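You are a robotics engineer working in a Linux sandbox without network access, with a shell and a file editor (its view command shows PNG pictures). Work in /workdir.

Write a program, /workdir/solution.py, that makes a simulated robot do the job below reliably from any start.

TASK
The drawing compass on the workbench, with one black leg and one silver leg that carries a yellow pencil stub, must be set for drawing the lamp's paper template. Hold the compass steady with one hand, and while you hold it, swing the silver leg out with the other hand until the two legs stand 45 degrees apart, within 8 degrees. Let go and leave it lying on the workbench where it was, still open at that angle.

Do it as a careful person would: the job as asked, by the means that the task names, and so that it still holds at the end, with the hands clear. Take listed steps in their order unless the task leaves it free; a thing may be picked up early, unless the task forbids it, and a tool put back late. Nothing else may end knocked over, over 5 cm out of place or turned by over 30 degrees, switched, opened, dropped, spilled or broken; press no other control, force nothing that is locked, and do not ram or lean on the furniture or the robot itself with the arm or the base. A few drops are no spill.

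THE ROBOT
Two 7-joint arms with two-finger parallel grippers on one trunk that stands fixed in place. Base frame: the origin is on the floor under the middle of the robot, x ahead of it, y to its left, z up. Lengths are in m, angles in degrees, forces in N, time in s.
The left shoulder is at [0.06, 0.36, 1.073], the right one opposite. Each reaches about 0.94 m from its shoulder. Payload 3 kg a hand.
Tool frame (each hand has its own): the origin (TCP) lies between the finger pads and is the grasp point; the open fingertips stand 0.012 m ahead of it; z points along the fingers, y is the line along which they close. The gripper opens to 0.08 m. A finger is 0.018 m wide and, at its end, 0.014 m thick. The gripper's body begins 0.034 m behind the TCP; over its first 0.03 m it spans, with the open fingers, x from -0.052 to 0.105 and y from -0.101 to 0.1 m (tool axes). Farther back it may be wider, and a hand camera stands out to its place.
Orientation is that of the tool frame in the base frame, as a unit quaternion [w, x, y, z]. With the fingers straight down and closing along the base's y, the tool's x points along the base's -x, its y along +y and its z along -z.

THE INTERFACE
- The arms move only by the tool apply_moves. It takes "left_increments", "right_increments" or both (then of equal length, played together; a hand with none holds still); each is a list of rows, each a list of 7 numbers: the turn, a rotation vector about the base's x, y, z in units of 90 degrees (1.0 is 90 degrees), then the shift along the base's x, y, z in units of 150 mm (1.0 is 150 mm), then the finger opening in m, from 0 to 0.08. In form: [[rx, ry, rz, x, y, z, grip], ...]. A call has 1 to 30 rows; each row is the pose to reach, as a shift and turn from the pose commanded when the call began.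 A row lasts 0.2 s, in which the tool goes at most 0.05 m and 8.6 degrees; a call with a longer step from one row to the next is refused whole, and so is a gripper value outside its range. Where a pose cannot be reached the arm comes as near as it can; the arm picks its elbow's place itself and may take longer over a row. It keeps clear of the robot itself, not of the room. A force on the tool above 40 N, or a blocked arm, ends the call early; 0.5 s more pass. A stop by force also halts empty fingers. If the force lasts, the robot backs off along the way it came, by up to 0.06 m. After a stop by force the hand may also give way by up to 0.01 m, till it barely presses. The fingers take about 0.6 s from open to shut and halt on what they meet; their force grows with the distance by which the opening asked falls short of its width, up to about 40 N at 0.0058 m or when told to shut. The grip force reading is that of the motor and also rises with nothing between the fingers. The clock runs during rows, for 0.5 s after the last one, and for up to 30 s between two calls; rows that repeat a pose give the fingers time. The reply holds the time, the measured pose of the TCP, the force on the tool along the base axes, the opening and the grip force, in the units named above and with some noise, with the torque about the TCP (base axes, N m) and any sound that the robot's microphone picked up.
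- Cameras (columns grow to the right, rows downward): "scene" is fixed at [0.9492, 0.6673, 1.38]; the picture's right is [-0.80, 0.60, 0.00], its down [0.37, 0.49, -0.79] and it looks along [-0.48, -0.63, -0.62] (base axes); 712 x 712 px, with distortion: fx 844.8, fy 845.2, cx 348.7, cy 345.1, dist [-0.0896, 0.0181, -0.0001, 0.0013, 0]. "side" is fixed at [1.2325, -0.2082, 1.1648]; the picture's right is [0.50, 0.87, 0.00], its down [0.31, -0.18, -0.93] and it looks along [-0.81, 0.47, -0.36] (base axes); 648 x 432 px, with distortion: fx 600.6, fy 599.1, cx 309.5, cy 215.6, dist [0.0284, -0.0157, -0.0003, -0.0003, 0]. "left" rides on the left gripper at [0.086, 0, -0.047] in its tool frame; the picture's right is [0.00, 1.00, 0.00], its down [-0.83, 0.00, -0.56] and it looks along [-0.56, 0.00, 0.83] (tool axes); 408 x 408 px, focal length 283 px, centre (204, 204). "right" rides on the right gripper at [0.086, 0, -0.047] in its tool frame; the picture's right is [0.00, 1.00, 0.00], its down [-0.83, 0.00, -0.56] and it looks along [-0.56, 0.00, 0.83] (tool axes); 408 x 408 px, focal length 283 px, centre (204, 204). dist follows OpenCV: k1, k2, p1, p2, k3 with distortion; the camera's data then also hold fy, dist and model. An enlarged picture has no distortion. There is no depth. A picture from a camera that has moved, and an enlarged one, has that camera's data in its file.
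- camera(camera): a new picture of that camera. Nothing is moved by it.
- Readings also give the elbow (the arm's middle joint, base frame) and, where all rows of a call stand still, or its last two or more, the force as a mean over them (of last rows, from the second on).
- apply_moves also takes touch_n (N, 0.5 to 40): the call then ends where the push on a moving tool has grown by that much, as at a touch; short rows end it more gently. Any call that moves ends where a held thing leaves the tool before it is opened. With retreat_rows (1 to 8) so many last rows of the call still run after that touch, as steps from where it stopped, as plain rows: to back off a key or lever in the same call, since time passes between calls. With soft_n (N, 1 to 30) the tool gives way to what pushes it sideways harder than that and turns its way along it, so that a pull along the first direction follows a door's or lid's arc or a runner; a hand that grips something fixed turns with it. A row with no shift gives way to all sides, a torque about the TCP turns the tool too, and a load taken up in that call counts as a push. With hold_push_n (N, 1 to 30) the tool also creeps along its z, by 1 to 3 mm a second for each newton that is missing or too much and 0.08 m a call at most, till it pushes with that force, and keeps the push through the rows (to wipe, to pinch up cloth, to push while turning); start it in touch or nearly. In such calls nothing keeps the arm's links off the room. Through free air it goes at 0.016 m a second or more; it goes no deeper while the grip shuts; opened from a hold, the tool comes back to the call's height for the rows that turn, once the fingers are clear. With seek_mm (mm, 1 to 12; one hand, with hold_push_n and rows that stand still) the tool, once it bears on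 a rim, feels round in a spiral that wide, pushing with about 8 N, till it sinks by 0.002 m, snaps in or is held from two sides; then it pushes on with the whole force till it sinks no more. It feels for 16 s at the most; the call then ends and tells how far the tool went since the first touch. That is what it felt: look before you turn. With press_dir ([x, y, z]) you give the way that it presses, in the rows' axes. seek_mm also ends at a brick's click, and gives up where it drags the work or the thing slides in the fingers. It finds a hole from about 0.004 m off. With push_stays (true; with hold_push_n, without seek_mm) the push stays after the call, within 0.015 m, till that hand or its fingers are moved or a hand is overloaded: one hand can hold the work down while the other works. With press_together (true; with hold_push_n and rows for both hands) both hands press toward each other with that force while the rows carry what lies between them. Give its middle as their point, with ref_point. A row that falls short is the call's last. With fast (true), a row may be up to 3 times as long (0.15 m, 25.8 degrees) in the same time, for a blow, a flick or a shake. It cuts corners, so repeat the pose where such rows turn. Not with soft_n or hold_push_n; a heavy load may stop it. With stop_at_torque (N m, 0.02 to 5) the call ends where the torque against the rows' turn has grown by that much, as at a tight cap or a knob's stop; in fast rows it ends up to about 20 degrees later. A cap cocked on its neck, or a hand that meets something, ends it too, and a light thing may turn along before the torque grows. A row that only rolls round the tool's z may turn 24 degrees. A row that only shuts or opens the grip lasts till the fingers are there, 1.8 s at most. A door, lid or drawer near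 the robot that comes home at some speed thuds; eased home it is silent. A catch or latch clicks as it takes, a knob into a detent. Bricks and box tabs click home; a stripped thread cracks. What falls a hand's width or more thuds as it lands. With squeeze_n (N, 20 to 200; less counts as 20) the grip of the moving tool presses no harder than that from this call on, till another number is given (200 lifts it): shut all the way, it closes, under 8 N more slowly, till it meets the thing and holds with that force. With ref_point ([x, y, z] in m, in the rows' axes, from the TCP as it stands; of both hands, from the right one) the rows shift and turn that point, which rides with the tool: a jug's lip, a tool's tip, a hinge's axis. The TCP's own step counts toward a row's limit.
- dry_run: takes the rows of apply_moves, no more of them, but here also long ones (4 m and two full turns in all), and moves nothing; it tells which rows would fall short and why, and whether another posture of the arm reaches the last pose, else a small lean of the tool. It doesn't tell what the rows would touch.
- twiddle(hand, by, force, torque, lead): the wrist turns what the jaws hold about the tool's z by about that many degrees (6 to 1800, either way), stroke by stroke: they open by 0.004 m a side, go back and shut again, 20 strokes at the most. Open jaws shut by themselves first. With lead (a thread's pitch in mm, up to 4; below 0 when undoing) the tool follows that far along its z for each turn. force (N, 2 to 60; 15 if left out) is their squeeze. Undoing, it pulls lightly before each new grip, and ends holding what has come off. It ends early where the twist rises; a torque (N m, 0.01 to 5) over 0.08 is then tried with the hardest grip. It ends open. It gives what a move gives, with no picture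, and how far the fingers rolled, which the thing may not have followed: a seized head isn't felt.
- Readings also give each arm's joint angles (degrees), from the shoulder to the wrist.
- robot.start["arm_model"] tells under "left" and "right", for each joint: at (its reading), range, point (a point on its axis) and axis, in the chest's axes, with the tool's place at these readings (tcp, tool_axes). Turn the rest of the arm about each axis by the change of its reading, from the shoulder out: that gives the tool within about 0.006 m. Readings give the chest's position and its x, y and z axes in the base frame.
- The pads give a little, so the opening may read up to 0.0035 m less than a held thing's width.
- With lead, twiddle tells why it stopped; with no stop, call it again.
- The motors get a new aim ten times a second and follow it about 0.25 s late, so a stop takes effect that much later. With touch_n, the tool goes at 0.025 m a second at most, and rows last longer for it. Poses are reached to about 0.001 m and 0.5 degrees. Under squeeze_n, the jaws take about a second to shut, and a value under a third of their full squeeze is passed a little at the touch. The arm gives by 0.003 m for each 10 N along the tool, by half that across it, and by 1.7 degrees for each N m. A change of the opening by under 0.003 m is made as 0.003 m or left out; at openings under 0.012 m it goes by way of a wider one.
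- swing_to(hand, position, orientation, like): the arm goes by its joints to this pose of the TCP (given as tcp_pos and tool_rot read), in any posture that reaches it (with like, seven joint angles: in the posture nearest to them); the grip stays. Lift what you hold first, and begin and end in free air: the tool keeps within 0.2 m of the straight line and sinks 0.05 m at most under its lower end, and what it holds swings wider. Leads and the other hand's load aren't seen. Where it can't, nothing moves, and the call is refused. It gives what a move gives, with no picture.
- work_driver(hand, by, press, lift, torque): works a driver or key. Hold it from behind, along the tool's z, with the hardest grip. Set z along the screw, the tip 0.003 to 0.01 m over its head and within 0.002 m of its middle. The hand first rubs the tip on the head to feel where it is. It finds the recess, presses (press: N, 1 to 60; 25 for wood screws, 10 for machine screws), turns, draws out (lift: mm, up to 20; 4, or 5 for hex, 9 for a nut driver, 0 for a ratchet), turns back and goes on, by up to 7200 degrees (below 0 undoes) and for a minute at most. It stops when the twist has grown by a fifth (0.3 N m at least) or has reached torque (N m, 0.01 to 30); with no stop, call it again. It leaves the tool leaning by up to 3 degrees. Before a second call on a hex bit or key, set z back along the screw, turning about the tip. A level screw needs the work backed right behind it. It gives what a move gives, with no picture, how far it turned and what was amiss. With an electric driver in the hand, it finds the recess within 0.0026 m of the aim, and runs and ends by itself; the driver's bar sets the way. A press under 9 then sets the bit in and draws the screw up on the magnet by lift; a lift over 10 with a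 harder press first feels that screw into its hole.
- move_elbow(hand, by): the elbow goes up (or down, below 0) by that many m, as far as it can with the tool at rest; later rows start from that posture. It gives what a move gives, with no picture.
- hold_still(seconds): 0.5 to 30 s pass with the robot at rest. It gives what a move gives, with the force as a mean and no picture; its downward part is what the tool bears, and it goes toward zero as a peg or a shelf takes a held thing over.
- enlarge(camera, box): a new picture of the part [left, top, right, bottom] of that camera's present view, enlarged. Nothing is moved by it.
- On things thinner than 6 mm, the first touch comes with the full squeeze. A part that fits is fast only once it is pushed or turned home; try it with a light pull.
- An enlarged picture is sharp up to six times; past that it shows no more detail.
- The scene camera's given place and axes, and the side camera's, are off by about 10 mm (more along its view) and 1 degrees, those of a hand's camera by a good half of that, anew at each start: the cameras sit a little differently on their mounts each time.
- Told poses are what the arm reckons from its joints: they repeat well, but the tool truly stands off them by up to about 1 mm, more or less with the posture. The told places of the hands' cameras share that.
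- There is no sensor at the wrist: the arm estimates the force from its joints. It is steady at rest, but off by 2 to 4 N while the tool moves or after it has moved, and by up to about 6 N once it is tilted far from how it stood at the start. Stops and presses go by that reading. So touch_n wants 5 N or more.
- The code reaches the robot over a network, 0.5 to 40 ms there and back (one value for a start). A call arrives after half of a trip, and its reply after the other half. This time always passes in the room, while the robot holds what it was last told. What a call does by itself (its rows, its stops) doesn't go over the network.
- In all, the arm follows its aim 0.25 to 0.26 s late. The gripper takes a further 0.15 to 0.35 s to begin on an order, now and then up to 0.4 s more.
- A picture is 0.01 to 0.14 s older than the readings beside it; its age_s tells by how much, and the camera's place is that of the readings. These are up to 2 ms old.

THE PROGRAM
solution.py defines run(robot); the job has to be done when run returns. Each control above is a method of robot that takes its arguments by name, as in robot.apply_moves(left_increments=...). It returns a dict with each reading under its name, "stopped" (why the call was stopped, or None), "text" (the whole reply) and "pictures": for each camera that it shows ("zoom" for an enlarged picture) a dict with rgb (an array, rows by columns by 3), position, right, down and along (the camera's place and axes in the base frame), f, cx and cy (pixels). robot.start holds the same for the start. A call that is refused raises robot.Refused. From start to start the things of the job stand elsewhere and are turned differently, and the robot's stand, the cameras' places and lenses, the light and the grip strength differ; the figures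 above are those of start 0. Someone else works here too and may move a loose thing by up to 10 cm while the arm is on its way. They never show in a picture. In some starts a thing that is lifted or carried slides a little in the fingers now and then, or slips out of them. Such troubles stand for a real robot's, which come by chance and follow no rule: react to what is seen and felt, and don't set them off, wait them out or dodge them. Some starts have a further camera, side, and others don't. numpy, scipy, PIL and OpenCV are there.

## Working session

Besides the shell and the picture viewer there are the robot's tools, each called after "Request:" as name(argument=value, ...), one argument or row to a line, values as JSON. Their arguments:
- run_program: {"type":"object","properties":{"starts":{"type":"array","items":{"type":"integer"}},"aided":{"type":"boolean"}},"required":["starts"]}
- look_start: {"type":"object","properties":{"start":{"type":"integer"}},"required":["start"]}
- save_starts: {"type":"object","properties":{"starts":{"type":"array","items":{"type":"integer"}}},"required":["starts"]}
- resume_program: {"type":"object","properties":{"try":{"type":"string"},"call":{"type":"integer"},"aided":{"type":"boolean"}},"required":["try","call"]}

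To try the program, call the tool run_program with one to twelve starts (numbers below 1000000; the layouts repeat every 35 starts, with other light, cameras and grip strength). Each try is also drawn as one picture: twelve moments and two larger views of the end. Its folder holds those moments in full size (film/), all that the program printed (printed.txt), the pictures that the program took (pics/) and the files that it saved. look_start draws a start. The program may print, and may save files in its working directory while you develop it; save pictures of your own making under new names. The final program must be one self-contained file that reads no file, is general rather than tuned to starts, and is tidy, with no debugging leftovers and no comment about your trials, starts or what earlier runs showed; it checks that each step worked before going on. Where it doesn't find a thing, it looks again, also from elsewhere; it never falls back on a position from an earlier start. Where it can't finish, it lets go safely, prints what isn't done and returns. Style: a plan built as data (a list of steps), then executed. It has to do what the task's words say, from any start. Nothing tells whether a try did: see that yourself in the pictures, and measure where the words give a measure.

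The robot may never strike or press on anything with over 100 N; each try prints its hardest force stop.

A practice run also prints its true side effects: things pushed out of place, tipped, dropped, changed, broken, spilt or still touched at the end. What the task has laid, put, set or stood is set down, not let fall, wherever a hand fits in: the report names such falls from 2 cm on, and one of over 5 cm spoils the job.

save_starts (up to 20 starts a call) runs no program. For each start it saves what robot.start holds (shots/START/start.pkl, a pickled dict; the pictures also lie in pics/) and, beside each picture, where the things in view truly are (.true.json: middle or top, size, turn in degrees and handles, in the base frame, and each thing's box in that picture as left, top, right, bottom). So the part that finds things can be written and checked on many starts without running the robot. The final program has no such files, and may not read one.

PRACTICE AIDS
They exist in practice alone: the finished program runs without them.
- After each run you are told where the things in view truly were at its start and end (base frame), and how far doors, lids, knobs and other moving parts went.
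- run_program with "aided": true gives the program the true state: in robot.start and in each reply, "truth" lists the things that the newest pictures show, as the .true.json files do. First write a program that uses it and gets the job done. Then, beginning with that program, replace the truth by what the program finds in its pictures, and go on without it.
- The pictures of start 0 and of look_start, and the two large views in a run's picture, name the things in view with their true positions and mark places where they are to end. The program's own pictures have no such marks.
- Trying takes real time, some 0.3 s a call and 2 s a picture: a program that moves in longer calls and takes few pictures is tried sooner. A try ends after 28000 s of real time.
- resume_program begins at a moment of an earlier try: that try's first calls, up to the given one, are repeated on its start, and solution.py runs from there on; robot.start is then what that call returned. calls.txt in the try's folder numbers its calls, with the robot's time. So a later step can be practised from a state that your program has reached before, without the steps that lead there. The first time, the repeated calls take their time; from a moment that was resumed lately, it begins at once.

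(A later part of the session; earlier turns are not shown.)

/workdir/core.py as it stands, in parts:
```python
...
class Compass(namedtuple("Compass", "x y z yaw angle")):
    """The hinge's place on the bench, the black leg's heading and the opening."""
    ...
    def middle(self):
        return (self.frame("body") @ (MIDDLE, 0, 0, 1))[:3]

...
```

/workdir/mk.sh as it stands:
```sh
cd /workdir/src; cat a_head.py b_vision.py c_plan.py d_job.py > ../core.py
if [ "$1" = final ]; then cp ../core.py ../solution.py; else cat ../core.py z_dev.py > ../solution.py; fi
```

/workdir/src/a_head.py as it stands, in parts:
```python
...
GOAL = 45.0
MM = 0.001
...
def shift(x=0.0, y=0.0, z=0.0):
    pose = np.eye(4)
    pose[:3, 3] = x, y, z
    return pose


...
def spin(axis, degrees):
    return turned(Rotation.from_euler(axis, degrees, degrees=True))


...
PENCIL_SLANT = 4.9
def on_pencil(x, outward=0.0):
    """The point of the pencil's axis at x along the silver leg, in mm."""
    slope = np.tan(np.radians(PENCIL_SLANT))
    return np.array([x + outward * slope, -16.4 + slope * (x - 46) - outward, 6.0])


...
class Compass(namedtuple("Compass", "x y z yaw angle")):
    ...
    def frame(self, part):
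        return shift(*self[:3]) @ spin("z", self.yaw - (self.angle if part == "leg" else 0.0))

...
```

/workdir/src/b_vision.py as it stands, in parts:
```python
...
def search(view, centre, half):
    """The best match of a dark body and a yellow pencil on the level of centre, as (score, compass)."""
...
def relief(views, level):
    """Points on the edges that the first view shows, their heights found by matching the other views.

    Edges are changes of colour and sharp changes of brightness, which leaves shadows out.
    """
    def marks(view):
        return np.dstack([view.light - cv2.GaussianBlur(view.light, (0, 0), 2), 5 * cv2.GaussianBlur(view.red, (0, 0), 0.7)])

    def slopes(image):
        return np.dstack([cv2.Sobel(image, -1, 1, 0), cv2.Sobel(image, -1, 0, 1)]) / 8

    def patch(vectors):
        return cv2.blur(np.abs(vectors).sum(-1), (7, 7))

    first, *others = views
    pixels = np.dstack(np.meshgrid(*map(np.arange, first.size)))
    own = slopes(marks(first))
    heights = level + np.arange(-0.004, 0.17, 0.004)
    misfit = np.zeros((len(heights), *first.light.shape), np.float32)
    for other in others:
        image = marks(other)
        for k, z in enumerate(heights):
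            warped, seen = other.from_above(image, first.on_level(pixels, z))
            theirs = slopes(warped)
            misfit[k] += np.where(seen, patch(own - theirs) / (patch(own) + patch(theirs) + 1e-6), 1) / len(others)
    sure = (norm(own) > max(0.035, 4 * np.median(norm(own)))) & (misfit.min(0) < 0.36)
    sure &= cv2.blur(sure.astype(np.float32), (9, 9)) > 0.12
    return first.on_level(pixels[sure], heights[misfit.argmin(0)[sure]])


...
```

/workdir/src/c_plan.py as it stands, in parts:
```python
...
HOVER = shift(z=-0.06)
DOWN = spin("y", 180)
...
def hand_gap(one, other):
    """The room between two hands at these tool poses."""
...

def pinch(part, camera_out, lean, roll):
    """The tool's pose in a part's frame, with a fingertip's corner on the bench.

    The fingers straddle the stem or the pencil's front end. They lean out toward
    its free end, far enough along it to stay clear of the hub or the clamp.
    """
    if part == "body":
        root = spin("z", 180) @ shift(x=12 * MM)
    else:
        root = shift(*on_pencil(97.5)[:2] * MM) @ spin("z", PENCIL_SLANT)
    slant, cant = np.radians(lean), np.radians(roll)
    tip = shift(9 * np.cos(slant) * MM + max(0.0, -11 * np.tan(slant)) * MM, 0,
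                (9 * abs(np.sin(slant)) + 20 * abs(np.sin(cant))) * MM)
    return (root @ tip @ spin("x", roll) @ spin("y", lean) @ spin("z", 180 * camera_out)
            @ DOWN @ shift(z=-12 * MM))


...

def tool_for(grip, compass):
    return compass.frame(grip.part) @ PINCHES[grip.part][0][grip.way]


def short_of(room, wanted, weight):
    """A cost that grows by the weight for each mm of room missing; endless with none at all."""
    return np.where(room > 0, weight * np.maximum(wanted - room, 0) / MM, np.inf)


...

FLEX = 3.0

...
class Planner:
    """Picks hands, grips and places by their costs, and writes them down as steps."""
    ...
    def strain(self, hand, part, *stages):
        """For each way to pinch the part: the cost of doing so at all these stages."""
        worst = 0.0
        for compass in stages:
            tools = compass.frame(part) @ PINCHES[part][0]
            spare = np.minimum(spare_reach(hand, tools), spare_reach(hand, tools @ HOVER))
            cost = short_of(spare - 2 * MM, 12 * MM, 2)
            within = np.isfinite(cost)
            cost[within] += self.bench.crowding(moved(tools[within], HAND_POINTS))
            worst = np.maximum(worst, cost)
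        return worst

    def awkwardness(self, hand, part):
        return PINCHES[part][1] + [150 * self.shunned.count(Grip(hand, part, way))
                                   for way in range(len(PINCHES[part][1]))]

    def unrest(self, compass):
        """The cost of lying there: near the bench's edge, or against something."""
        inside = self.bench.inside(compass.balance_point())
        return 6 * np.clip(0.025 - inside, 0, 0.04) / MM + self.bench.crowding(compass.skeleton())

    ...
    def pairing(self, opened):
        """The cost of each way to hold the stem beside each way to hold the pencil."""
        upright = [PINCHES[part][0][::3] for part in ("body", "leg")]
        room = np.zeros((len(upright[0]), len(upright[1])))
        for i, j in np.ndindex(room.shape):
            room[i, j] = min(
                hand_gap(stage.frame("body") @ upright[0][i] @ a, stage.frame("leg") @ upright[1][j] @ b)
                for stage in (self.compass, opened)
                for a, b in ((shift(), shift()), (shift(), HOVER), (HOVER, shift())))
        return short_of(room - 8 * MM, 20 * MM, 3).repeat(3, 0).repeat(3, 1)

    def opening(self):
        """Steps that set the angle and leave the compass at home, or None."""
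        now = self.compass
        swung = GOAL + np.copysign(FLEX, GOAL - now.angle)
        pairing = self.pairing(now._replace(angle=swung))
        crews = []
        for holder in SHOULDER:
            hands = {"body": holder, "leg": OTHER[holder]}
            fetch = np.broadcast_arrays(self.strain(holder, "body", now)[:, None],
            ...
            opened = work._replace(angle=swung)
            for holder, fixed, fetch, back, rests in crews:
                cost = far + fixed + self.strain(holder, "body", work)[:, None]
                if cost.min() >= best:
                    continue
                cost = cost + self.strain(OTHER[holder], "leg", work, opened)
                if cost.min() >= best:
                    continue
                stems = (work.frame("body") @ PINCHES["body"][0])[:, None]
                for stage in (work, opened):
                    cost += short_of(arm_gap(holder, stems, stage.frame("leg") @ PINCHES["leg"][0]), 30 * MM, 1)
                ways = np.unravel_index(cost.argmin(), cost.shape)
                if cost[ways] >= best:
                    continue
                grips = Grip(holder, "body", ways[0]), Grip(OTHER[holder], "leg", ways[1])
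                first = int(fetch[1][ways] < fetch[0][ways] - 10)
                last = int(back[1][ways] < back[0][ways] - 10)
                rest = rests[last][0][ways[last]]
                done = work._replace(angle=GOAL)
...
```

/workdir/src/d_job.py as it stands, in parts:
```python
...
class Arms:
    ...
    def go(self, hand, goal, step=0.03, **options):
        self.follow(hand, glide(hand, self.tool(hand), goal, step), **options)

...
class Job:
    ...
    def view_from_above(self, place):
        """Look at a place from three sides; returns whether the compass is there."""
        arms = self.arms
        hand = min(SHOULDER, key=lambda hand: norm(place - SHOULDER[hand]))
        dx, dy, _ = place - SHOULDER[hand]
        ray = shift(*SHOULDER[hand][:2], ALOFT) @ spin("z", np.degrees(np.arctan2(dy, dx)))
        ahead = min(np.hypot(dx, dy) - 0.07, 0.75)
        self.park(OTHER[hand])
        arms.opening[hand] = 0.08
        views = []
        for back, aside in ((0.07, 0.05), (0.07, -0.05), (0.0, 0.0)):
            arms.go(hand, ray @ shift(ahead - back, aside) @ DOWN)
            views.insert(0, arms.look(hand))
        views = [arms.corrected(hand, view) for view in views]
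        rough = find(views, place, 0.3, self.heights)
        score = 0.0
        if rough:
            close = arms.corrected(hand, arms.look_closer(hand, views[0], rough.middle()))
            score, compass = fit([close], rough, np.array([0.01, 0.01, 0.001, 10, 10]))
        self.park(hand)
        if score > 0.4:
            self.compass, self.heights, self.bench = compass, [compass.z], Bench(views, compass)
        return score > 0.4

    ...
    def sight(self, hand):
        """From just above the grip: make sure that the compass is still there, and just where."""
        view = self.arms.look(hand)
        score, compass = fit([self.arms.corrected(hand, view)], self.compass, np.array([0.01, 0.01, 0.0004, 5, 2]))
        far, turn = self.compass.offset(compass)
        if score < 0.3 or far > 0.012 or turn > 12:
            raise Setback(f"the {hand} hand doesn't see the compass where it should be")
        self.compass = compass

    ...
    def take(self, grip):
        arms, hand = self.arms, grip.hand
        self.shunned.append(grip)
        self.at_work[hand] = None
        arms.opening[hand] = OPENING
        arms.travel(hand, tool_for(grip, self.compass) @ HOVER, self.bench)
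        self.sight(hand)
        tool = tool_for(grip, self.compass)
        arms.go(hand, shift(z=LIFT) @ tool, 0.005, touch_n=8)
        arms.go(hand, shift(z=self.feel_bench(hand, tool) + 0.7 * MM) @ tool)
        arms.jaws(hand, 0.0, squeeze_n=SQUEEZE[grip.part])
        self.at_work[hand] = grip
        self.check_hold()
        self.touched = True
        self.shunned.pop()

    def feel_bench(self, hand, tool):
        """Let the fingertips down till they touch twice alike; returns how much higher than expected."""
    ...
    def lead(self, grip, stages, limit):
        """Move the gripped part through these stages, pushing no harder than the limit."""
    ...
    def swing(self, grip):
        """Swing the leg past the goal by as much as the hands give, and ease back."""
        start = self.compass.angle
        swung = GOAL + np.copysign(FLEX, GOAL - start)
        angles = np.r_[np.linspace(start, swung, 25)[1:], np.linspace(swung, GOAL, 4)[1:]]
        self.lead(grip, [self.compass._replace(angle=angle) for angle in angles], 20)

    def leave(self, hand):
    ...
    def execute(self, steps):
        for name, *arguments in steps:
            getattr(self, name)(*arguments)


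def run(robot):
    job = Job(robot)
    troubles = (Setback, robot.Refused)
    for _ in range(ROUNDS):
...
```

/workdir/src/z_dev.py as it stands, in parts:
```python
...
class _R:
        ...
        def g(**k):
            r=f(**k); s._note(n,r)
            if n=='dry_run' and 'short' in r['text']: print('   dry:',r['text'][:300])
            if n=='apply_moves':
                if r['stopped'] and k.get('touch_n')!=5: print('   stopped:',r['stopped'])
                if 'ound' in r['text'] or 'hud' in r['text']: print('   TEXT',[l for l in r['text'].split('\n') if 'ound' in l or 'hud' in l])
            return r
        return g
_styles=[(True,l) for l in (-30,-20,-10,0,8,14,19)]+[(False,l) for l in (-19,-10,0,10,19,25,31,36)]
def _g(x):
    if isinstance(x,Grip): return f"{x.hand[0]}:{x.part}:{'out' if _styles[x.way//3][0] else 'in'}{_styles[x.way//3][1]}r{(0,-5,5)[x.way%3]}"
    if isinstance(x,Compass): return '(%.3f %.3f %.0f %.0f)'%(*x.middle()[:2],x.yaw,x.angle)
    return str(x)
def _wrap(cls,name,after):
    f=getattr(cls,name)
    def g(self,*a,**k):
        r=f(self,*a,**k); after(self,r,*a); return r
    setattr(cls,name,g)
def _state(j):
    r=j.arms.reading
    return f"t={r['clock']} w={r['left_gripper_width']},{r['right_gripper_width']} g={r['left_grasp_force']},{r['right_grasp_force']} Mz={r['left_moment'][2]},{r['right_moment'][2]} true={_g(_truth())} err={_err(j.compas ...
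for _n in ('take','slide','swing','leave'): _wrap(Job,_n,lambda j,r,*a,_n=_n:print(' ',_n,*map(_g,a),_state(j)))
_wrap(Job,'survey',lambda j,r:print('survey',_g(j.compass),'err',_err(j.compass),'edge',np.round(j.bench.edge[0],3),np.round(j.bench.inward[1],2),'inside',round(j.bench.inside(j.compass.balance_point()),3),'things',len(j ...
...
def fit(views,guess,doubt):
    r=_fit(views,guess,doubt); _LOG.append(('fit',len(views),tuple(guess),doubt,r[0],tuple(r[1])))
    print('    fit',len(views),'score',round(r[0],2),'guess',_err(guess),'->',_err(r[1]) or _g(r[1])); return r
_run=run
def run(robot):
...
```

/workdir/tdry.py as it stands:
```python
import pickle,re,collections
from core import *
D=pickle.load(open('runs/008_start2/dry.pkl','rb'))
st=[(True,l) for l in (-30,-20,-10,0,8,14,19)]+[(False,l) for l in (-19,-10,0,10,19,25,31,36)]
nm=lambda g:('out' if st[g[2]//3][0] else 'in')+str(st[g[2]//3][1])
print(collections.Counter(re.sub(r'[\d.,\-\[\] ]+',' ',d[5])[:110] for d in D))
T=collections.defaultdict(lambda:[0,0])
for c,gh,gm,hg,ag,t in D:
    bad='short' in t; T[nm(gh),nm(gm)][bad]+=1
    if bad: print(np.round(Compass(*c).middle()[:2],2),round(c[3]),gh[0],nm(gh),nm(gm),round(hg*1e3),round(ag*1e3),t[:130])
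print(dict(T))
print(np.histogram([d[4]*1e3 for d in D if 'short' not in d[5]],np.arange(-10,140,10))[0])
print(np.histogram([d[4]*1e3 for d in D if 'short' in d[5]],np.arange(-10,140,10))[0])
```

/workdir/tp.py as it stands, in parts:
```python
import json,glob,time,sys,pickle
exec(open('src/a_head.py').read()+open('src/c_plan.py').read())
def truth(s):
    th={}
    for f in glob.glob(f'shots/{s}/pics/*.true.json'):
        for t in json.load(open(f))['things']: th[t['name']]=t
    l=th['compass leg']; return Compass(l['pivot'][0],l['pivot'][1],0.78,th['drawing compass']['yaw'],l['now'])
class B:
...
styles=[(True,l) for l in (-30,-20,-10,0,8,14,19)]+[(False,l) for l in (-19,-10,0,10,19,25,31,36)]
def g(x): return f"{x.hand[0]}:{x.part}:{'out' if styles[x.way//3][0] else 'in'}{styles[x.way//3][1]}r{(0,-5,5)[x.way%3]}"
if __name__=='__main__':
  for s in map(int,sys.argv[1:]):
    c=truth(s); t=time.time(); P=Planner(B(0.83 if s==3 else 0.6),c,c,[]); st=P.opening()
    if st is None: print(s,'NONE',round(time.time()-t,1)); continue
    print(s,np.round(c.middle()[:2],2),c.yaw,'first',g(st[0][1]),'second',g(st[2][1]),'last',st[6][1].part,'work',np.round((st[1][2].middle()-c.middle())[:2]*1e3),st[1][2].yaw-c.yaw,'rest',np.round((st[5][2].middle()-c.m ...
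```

```bash
cd /workdir; cat >> tdry.py <<'E'
print('-----')
E=[d for d in D if 'short' not in d[5] or not re.search(r'short: row [1-4]',d[5]) and 'joint 7' not in d[5]]
for hgm in (0.015,0.019,0.022,0.025,0.028):
    print(hgm,[(agm,sum('short' in d[5] for d in E if d[3]>=hgm and d[4]>=agm),sum(1 for d in E if d[3]>=hgm and d[4]>=agm)) for agm in (0,.02,.03,.04,.06)])
for d in E:
    if 'short' in d[5] and d[3]>.022 and d[4]>.02: print(np.round(Compass(*d[0]).middle()[:2],2),round(d[0][3]),d[1][0],nm(d[1]),nm(d[2]),round(d[3]*1e3),round(d[4]*1e3),d[5][:130])
E
python3 tdry.py | sed -n '/-----/,$p'
```

```text
-----
0.015 [(0, 21, 234), (0.02, 13, 210), (0.03, 6, 193), (0.04, 4, 184), (0.06, 1, 133)]
0.019 [(0, 14, 193), (0.02, 10, 174), (0.03, 5, 161), (0.04, 3, 154), (0.06, 0, 110)]
0.022 [(0, 8, 163), (0.02, 6, 149), (0.03, 3, 140), (0.04, 1, 134), (0.06, 0, 106)]
0.025 [(0, 3, 95), (0.02, 2, 87), (0.03, 0, 83), (0.04, 0, 80), (0.06, 0, 67)]
0.028 [(0, 2, 71), (0.02, 2, 66), (0.03, 0, 62), (0.04, 0, 60), (0.06, 0, 52)]
[0.67 0.12] 45 right in36 out8 23 33 left hand would fall short: row 6, 7, 8 (row 6: the arm would meet the other arm; short by 0.012 m and 6.0 degrees; another postur
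[0.65 0.13] 40 right in36 out19 39 21 left hand would fall short: row 7, 8 (row 7: the arm would meet the other arm; short by 0.012 m and 6.0 degrees; another posture o
[0.63 0.04] -4 left in36 out8 23 42 right hand would fall short: row 7, 8 (row 7: the arm would meet the other arm; short by 0.012 m and 6.0 degrees; another posture 
[0.66 0.14] 43 right in36 out8 23 24 left hand would fall short: row 6, 7, 8 (row 6: the arm would meet the other arm; short by 0.018 m and 9.0 degrees; another postur
[ 0.61 -0.07] -4 left in31 out19 30 21 right hand would fall short: row 8 (row 8: the arm would meet the other arm; short by 0.016 m and 8.0 degrees; another posture of 
[0.68 0.26] -84 left out14 out14 23 32 right hand would fall short: row 8 (row 8: the arm would meet the other arm; short by 0.006 m and 3.0 degrees; another posture of 
```

```bash
cd /workdir; python3 - <<'E'
s=open('src/c_plan.py').read()
a=s.index('def pinch('); b=s.index('def tool_for')
s=s[:a]+'''def pinch(part, camera_out, lean):
    """The tool's pose in a part's frame, with a fingertip's corner on the bench.

    The fingers straddle the stem or the pencil's front end, just clear of the hub
    or the clamp. The hand leans out toward the free end, away from the other hand.
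    """
    if part == "body":
        root = spin("z", 180) @ shift(x=12 * MM)
    else:
        root = shift(*on_pencil(97.5)[:2] * MM) @ spin("z", PENCIL_SLANT)
    tip = shift(9 * MM * np.cos(np.radians(lean)), 0, 9 * MM * np.sin(np.radians(lean)))
    return root @ tip @ spin("y", lean) @ spin("z", 180 * camera_out) @ DOWN @ shift(z=-12 * MM)


# A camera on the outer side would meet the bench at more lean, one on the inner
# side the other hand at less. The more upright a hand, the more of the rod it holds.
STYLES = [(True, 8), (True, 14), (True, 19), (False, 31), (False, 36)]
PINCHES = {part: np.array([pinch(part, *style) for style in STYLES]) for part in ("body", "leg")}
LEAN_COST = {part: weight * np.array([lean for _, lean in STYLES]) ** 2 for part, weight in (("body", 0.06), ("leg", 0.02))}
Grip = namedtuple("Grip", "hand part style")


'''+s[b:]
s=s.replace("PINCHES[grip.part][0][grip.way]","PINCHES[grip.part][grip.style]").replace('PINCHES[part][0]\n','PINCHES[part]\n').replace('PINCHES["body"][0]','PINCHES["body"]').replace('PINCHES["leg"][0]','PINCHES["leg"]')
a=s.index('    def awkwardness'); b=s.index('    def unrest')
s=s[:a]+'''    def awkwardness(self, hand, part):
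        return LEAN_COST[part] + [40 * self.shunned.count(Grip(hand, part, style)) for style in range(len(STYLES))]

'''+s[b:]
a=s.index('        upright = '); b=s.index('    def opening')
s=s[:a]+'''        room = [[min(hand_gap(stage.frame("body") @ stem @ a, stage.frame("leg") @ pencil @ b)
                     for stage in (self.compass, opened)
                     for a, b in ((shift(), shift()), (shift(), HOVER), (HOVER, shift())))
                 for pencil in PINCHES["leg"]] for stem in PINCHES["body"]]
        return short_of(np.array(room) - 20 * MM, 8 * MM, 8)

'''+s[b:]
s=s.replace('''stage.frame("leg") @ PINCHES["leg"]), 30 * MM, 1)''','''stage.frame("leg") @ PINCHES["leg"]) - 28 * MM, 30 * MM, 1)''')
s=s.replace("FLEX = 3.0","FLEX = 4.0")
open('src/c_plan.py','w').write(s)
s=open('src/d_job.py').read()
s=s.replace("        self.shunned.append(grip)\n","").replace("        self.shunned.pop()\n","")
s=s.replace('''        for name, *arguments in steps:
            getattr(self, name)(*arguments)
''','''        for name, *arguments in steps:
            try:
                getattr(self, name)(*arguments)
            except Setback:
                self.shunned += [grip for grip in arguments if isinstance(grip, Grip)]
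                raise
''')
s=s.replace("shift(ahead - back, aside) @ DOWN)","shift(ahead - back, aside) @ DOWN @ spin(\"y\", -10))").replace("- 0.07, 0.75)","- 0.07, 0.77)")
s=s.replace("np.array([0.01, 0.01, 0.0004, 5, 2])","np.array([0.01, 0.01, 0.001, 5, 2])")
s=s.replace('''        arms.go(hand, shift(z=self.feel_bench(hand, tool) + 0.7 * MM) @ tool)
''','''        self.compass = self.compass._replace(z=self.compass.z + self.feel_bench(hand, tool))
        arms.go(hand, shift(z=0.7 * MM) @ tool_for(grip, self.compass))
''')
s=s.replace('''        angles = np.r_[np.linspace(start, swung, 25)[1:], np.linspace(swung, GOAL, 4)[1:]]
        self.lead(grip, [self.compass._replace(angle=angle) for angle in angles], 20)
''','''        for angles in (np.r_[np.linspace(start, swung, 26)[1:], [swung] * 4], np.linspace(swung, GOAL, 5)[1:]):
            self.lead(grip, [self.compass._replace(angle=angle) for angle in angles], 20)
''')
open('src/d_job.py','w').write(s)
s=open('src/b_vision.py').read()
s=s.replace("cv2.blur(sure.astype(np.float32), (9, 9)) > 0.12","cv2.blur(sure.astype(np.float32), (15, 15)) > 0.1")
open('src/b_vision.py','w').write(s)
s=open('src/z_dev.py').read()
a=s.index('_styles='); b=s.index('    if isinstance(x,Compass): return')
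s=s[:a]+'''def _g(x):
    if isinstance(x,Grip): return f"{x.hand[0]}:{x.part}:{'out' if STYLES[x.style][0] else 'in'}{STYLES[x.style][1]}"
'''+s[b:]
s=s.replace("for _n in ('take','slide','swing','leave')","_wrap(Job,'lead',lambda j,r,g,st,lim:lim>15 and print('    lead',_state(j)))\nfor _n in ('take','slide','leave')")
s=s.replace("    print('    fit',len(views)","    if doubt[2]<0.01: print('    fit',len(views)").replace("or _g(r[1])); return r","or _g(r[1]))\n    return r")
open('src/z_dev.py','w').write(s)
s=open('tp.py').read()
s=s.replace("exec(open('src/a_head.py').read()+open('src/c_plan.py').read())","from core import *")
a=s.index('styles='); 
s=s[:a]+'''def g(x):
    if isinstance(x,Grip): return f"{x.hand[0]}:{x.part}:{'out' if STYLES[x.style][0] else 'in'}{STYLES[x.style][1]}"
    if isinstance(x,Compass): return '(%.0f %.0f %.0f)'%(*(x.middle()-c.middle())[:2]*1e3,x.yaw-c.yaw)
    return x[0]
if __name__=='__main__':
  for s in map(int,sys.argv[1:]):
    c=truth(s); t=time.time(); P=Planner(B(0.83 if s==3 else 0.6),c,c,[]); st=P.opening()
    if st is None: print(s,'NONE',round(time.time()-t,1)); continue
    print(s,np.round(c.middle()[:2],2),c.yaw,*[x[0]+' '+g(x[-1]) for x in st if x[0]!='swing'],'cost',round(P.best),'t',round(time.time()-t,1),flush=True)
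'''
open('tp.py','w').write(s)
E
sh mk.sh; export OMP_NUM_THREADS=1; (python3 tp.py $(seq 0 17) > /tmp/a.txt &  python3 tp.py $(seq 18 34) > /tmp/b.txt; wait); cat /tmp/a.txt /tmp/b.txt
```

```text
0 [0.77 0.2 ] -155.0 take l:leg:out19 slide (-60 -40 -100) take r:body:out14 leave r slide (0 0 0) leave l cost 331 t 0.9
1 [0.83 0.11] -62.0 take l:body:out14 slide (-20 -20 -30) take r:leg:out19 leave r slide (0 0 0) leave l cost 204 t 0.3
2 [ 0.7 -0. ] -73.0 take l:body:out14 take r:leg:out19 leave r leave l cost 19 t 0.3
3 [ 0.85 -0.02] -103.0 take r:leg:out19 slide (0 -0 20) take l:body:in36 leave l slide (24 0 0) leave r cost 479 t 4.9
4 [0.86 0.05] -84.0 take l:body:in31 slide (-40 0 0) take r:leg:out19 leave l slide (0 0 0) leave r cost 236 t 0.3
5 [0.68 0.15] -52.0 take l:body:out14 take r:leg:out19 leave r leave l cost 19 t 0.3
6 [0.78 0.17] 157.0 take l:leg:out19 slide (-80 -20 -50) take r:body:out14 leave r slide (0 0 0) leave l cost 281 t 0.5
7 [0.7  0.25] -173.0 take l:body:out14 slide (0 0 90) take r:leg:out19 leave r slide (0 0 0) leave l cost 255 t 0.5
8 NONE 0.3
9 [0.87 0.08] -39.0 take l:body:out14 slide (-60 -20 -40) take r:leg:out19 leave r slide (0 0 0) leave l cost 256 t 0.5
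10 [0.7  0.29] 7.0 take l:body:out14 slide (-20 -20 -80) take r:leg:out19 leave r slide (0 0 0) leave l cost 279 t 0.8
11 [0.77 0.11] -171.0 take l:leg:out19 slide (-60 -20 -70) take r:body:out14 leave r slide (0 0 0) leave l cost 290 t 0.5
12 [ 0.72 -0.11] 7.0 take l:body:out14 slide (0 0 -40) take r:leg:out19 leave r slide (0 0 0) leave l cost 192 t 0.3
13 [ 0.77 -0.04] -132.0 take r:leg:out19 slide (0 0 30) take l:body:out14 leave l slide (0 0 0) leave r cost 180 t 0.3
14 [0.67 0.11] -172.0 take l:leg:out19 slide (0 -0 -60) take r:body:out14 leave r slide (0 0 0) leave l cost 211 t 0.4
15 [ 0.71 -0.11] 142.0 take r:body:out14 take l:leg:out19 leave l leave r cost 19 t 0.3
16 [ 0.87 -0.04] -12.0 take l:body:out14 slide (-40 -0 -60) take r:leg:out19 leave r slide (0 0 0) leave l cost 261 t 0.6
17 [ 0.69 -0.07] -179.0 take l:leg:out19 slide (0 0 -30) take r:body:out14 leave r slide (0 0 0) leave l cost 175 t 0.3
18 [ 0.76 -0.1 ] 52.0 take r:body:out14 slide (-40 20 80) take l:leg:out19 leave l slide (0 0 0) leave r cost 280 t 0.6
19 [0.75 0.14] -49.0 take l:body:out14 slide (0 0 -20) take r:leg:out19 leave r slide (0 0 0) leave l cost 169 t 0.3
20 [ 0.81 -0.13] -166.0 take r:leg:out14 slide (0 0 100) take l:body:out19 leave l slide (0 0 0) leave r cost 266 t 0.4
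21 [0.71 0.17] -141.0 take l:body:out14 slide (0 0 50) take r:leg:out19 leave r slide (0 0 0) leave l cost 207 t 0.3
22 [ 0.71 -0.18] -47.0 take l:body:out14 take r:leg:out19 leave r leave l cost 19 t 0.3
23 [ 0.76 -0.08] 100.0 take r:body:out14 slide (-40 0 30) take l:leg:out19 leave l slide (0 0 0) leave r cost 215 t 0.3
24 [0.85 0.01] -55.0 take l:body:out14 slide (-40 0 -20) take r:leg:out19 leave r slide (0 0 0) leave l cost 203 t 0.3
25 [ 0.82 -0.  ] 145.0 take l:leg:out19 slide (-80 -40 -10) take r:body:out8 leave r slide (0 0 8) leave l cost 287 t 0.4
26 [0.67 0.11] 50.0 take r:body:out19 slide (0 0 30) take l:leg:out14 leave l slide (0 0 0) leave r cost 183 t 0.3
27 [ 0.71 -0.09] -169.0 take l:leg:out19 slide (0 0 -50) take r:body:out14 leave r slide (0 0 0) leave l cost 199 t 0.3
28 [0.76 0.09] 17.0 take l:body:out14 slide (0 0 -80) take r:leg:out19 leave r slide (0 0 0) leave l cost 236 t 0.5
29 [ 0.78 -0.02] -97.0 take l:body:out14 take r:leg:out19 leave r leave l cost 19 t 0.3
30 [0.71 0.18] 77.0 take r:body:out19 take l:leg:out8 leave l leave r cost 106 t 0.3
31 [ 0.79 -0.08] 75.0 take r:body:out14 slide (-60 0 60) take l:leg:out19 leave l slide (0 0 0) leave r cost 274 t 0.6
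32 [ 0.78 -0.15] -100.0 take r:leg:out14 slide (0 0 20) take l:body:out19 leave l slide (0 0 0) leave r cost 170 t 0.3
33 [0.79 0.09] -46.0 take l:body:out14 slide (0 0 -30) take r:leg:out19 leave r slide (0 0 0) leave l cost 175 t 0.3
34 [0.73 0.15] -176.0 take l:leg:out19 slide (-20 0 -80) take r:body:out14 leave r slide (0 0 0) leave l cost 255 t 0.4
```

```bash
cd /workdir; python3 - <<'E'
s=open('src/c_plan.py').read()
s=s.replace("def pinch(part, camera_out, lean):","def pinch(part, camera_out, lean, cant):")
s=s.replace('''    tip = shift(9 * MM * np.cos(np.radians(lean)), 0, 9 * MM * np.sin(np.radians(lean)))
    return root @ tip @ spin("y", lean) @''','''    tip = shift(9 * MM * np.cos(np.radians(lean)), 0, np.sin(np.radians([lean, abs(cant)])) @ (9 * MM, 25 * MM))
    return root @ tip @ spin("x", cant) @ spin("y", lean) @''')
s=s.replace('''# side the other hand at less. The more upright a hand, the more of the rod it holds.
STYLES = [(True, 8), (True, 14), (True, 19), (False, 31), (False, 36)]
''','''# side the other hand at less. A little cant to the side lengthens the reach, but
# the more upright a hand, the more of the rod it holds.
STYLES = [(camera_out, lean, cant) for cant in (0, -5, 5)
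          for camera_out, lean in ((True, 8), (True, 14), (True, 19), (False, 31), (False, 36))]
''')
s=s.replace('''LEAN_COST = {part: weight * np.array([lean for _, lean in STYLES]) ** 2 for part, weight in (("body", 0.06), ("leg", 0.02))}''','''LEAN_COST = {part: weight * np.array([lean ** 2 + 80 * cant ** 2 for _, lean, cant in STYLES])
             for part, weight in (("body", 0.06), ("leg", 0.03))}''')
open('src/c_plan.py','w').write(s)
for f in ('src/z_dev.py','tp.py'):
    s=open(f).read(); s=s.replace("{STYLES[x.style][1]}\"","{STYLES[x.style][1]}{'c%d'%STYLES[x.style][2] if STYLES[x.style][2] else ''}\""); open(f,'w').write(s)
E
sh mk.sh; export OMP_NUM_THREADS=1; (python3 tp.py $(seq 0 17) > /tmp/a.txt &  python3 tp.py $(seq 18 34) > /tmp/b.txt; wait); cat /tmp/a.txt /tmp/b.txt | grep -E 'c-?5|NONE'
```

```text
8 [ 0.82 -0.02] 99.0 take r:body:out14c5 slide (-80 0 30) take l:leg:out19 leave l slide (0 0 0) leave r cost 395 t 0.7
30 [0.71 0.18] 77.0 take r:body:out19 take l:leg:out14c-5 leave l leave r cost 93 t 0.6
```

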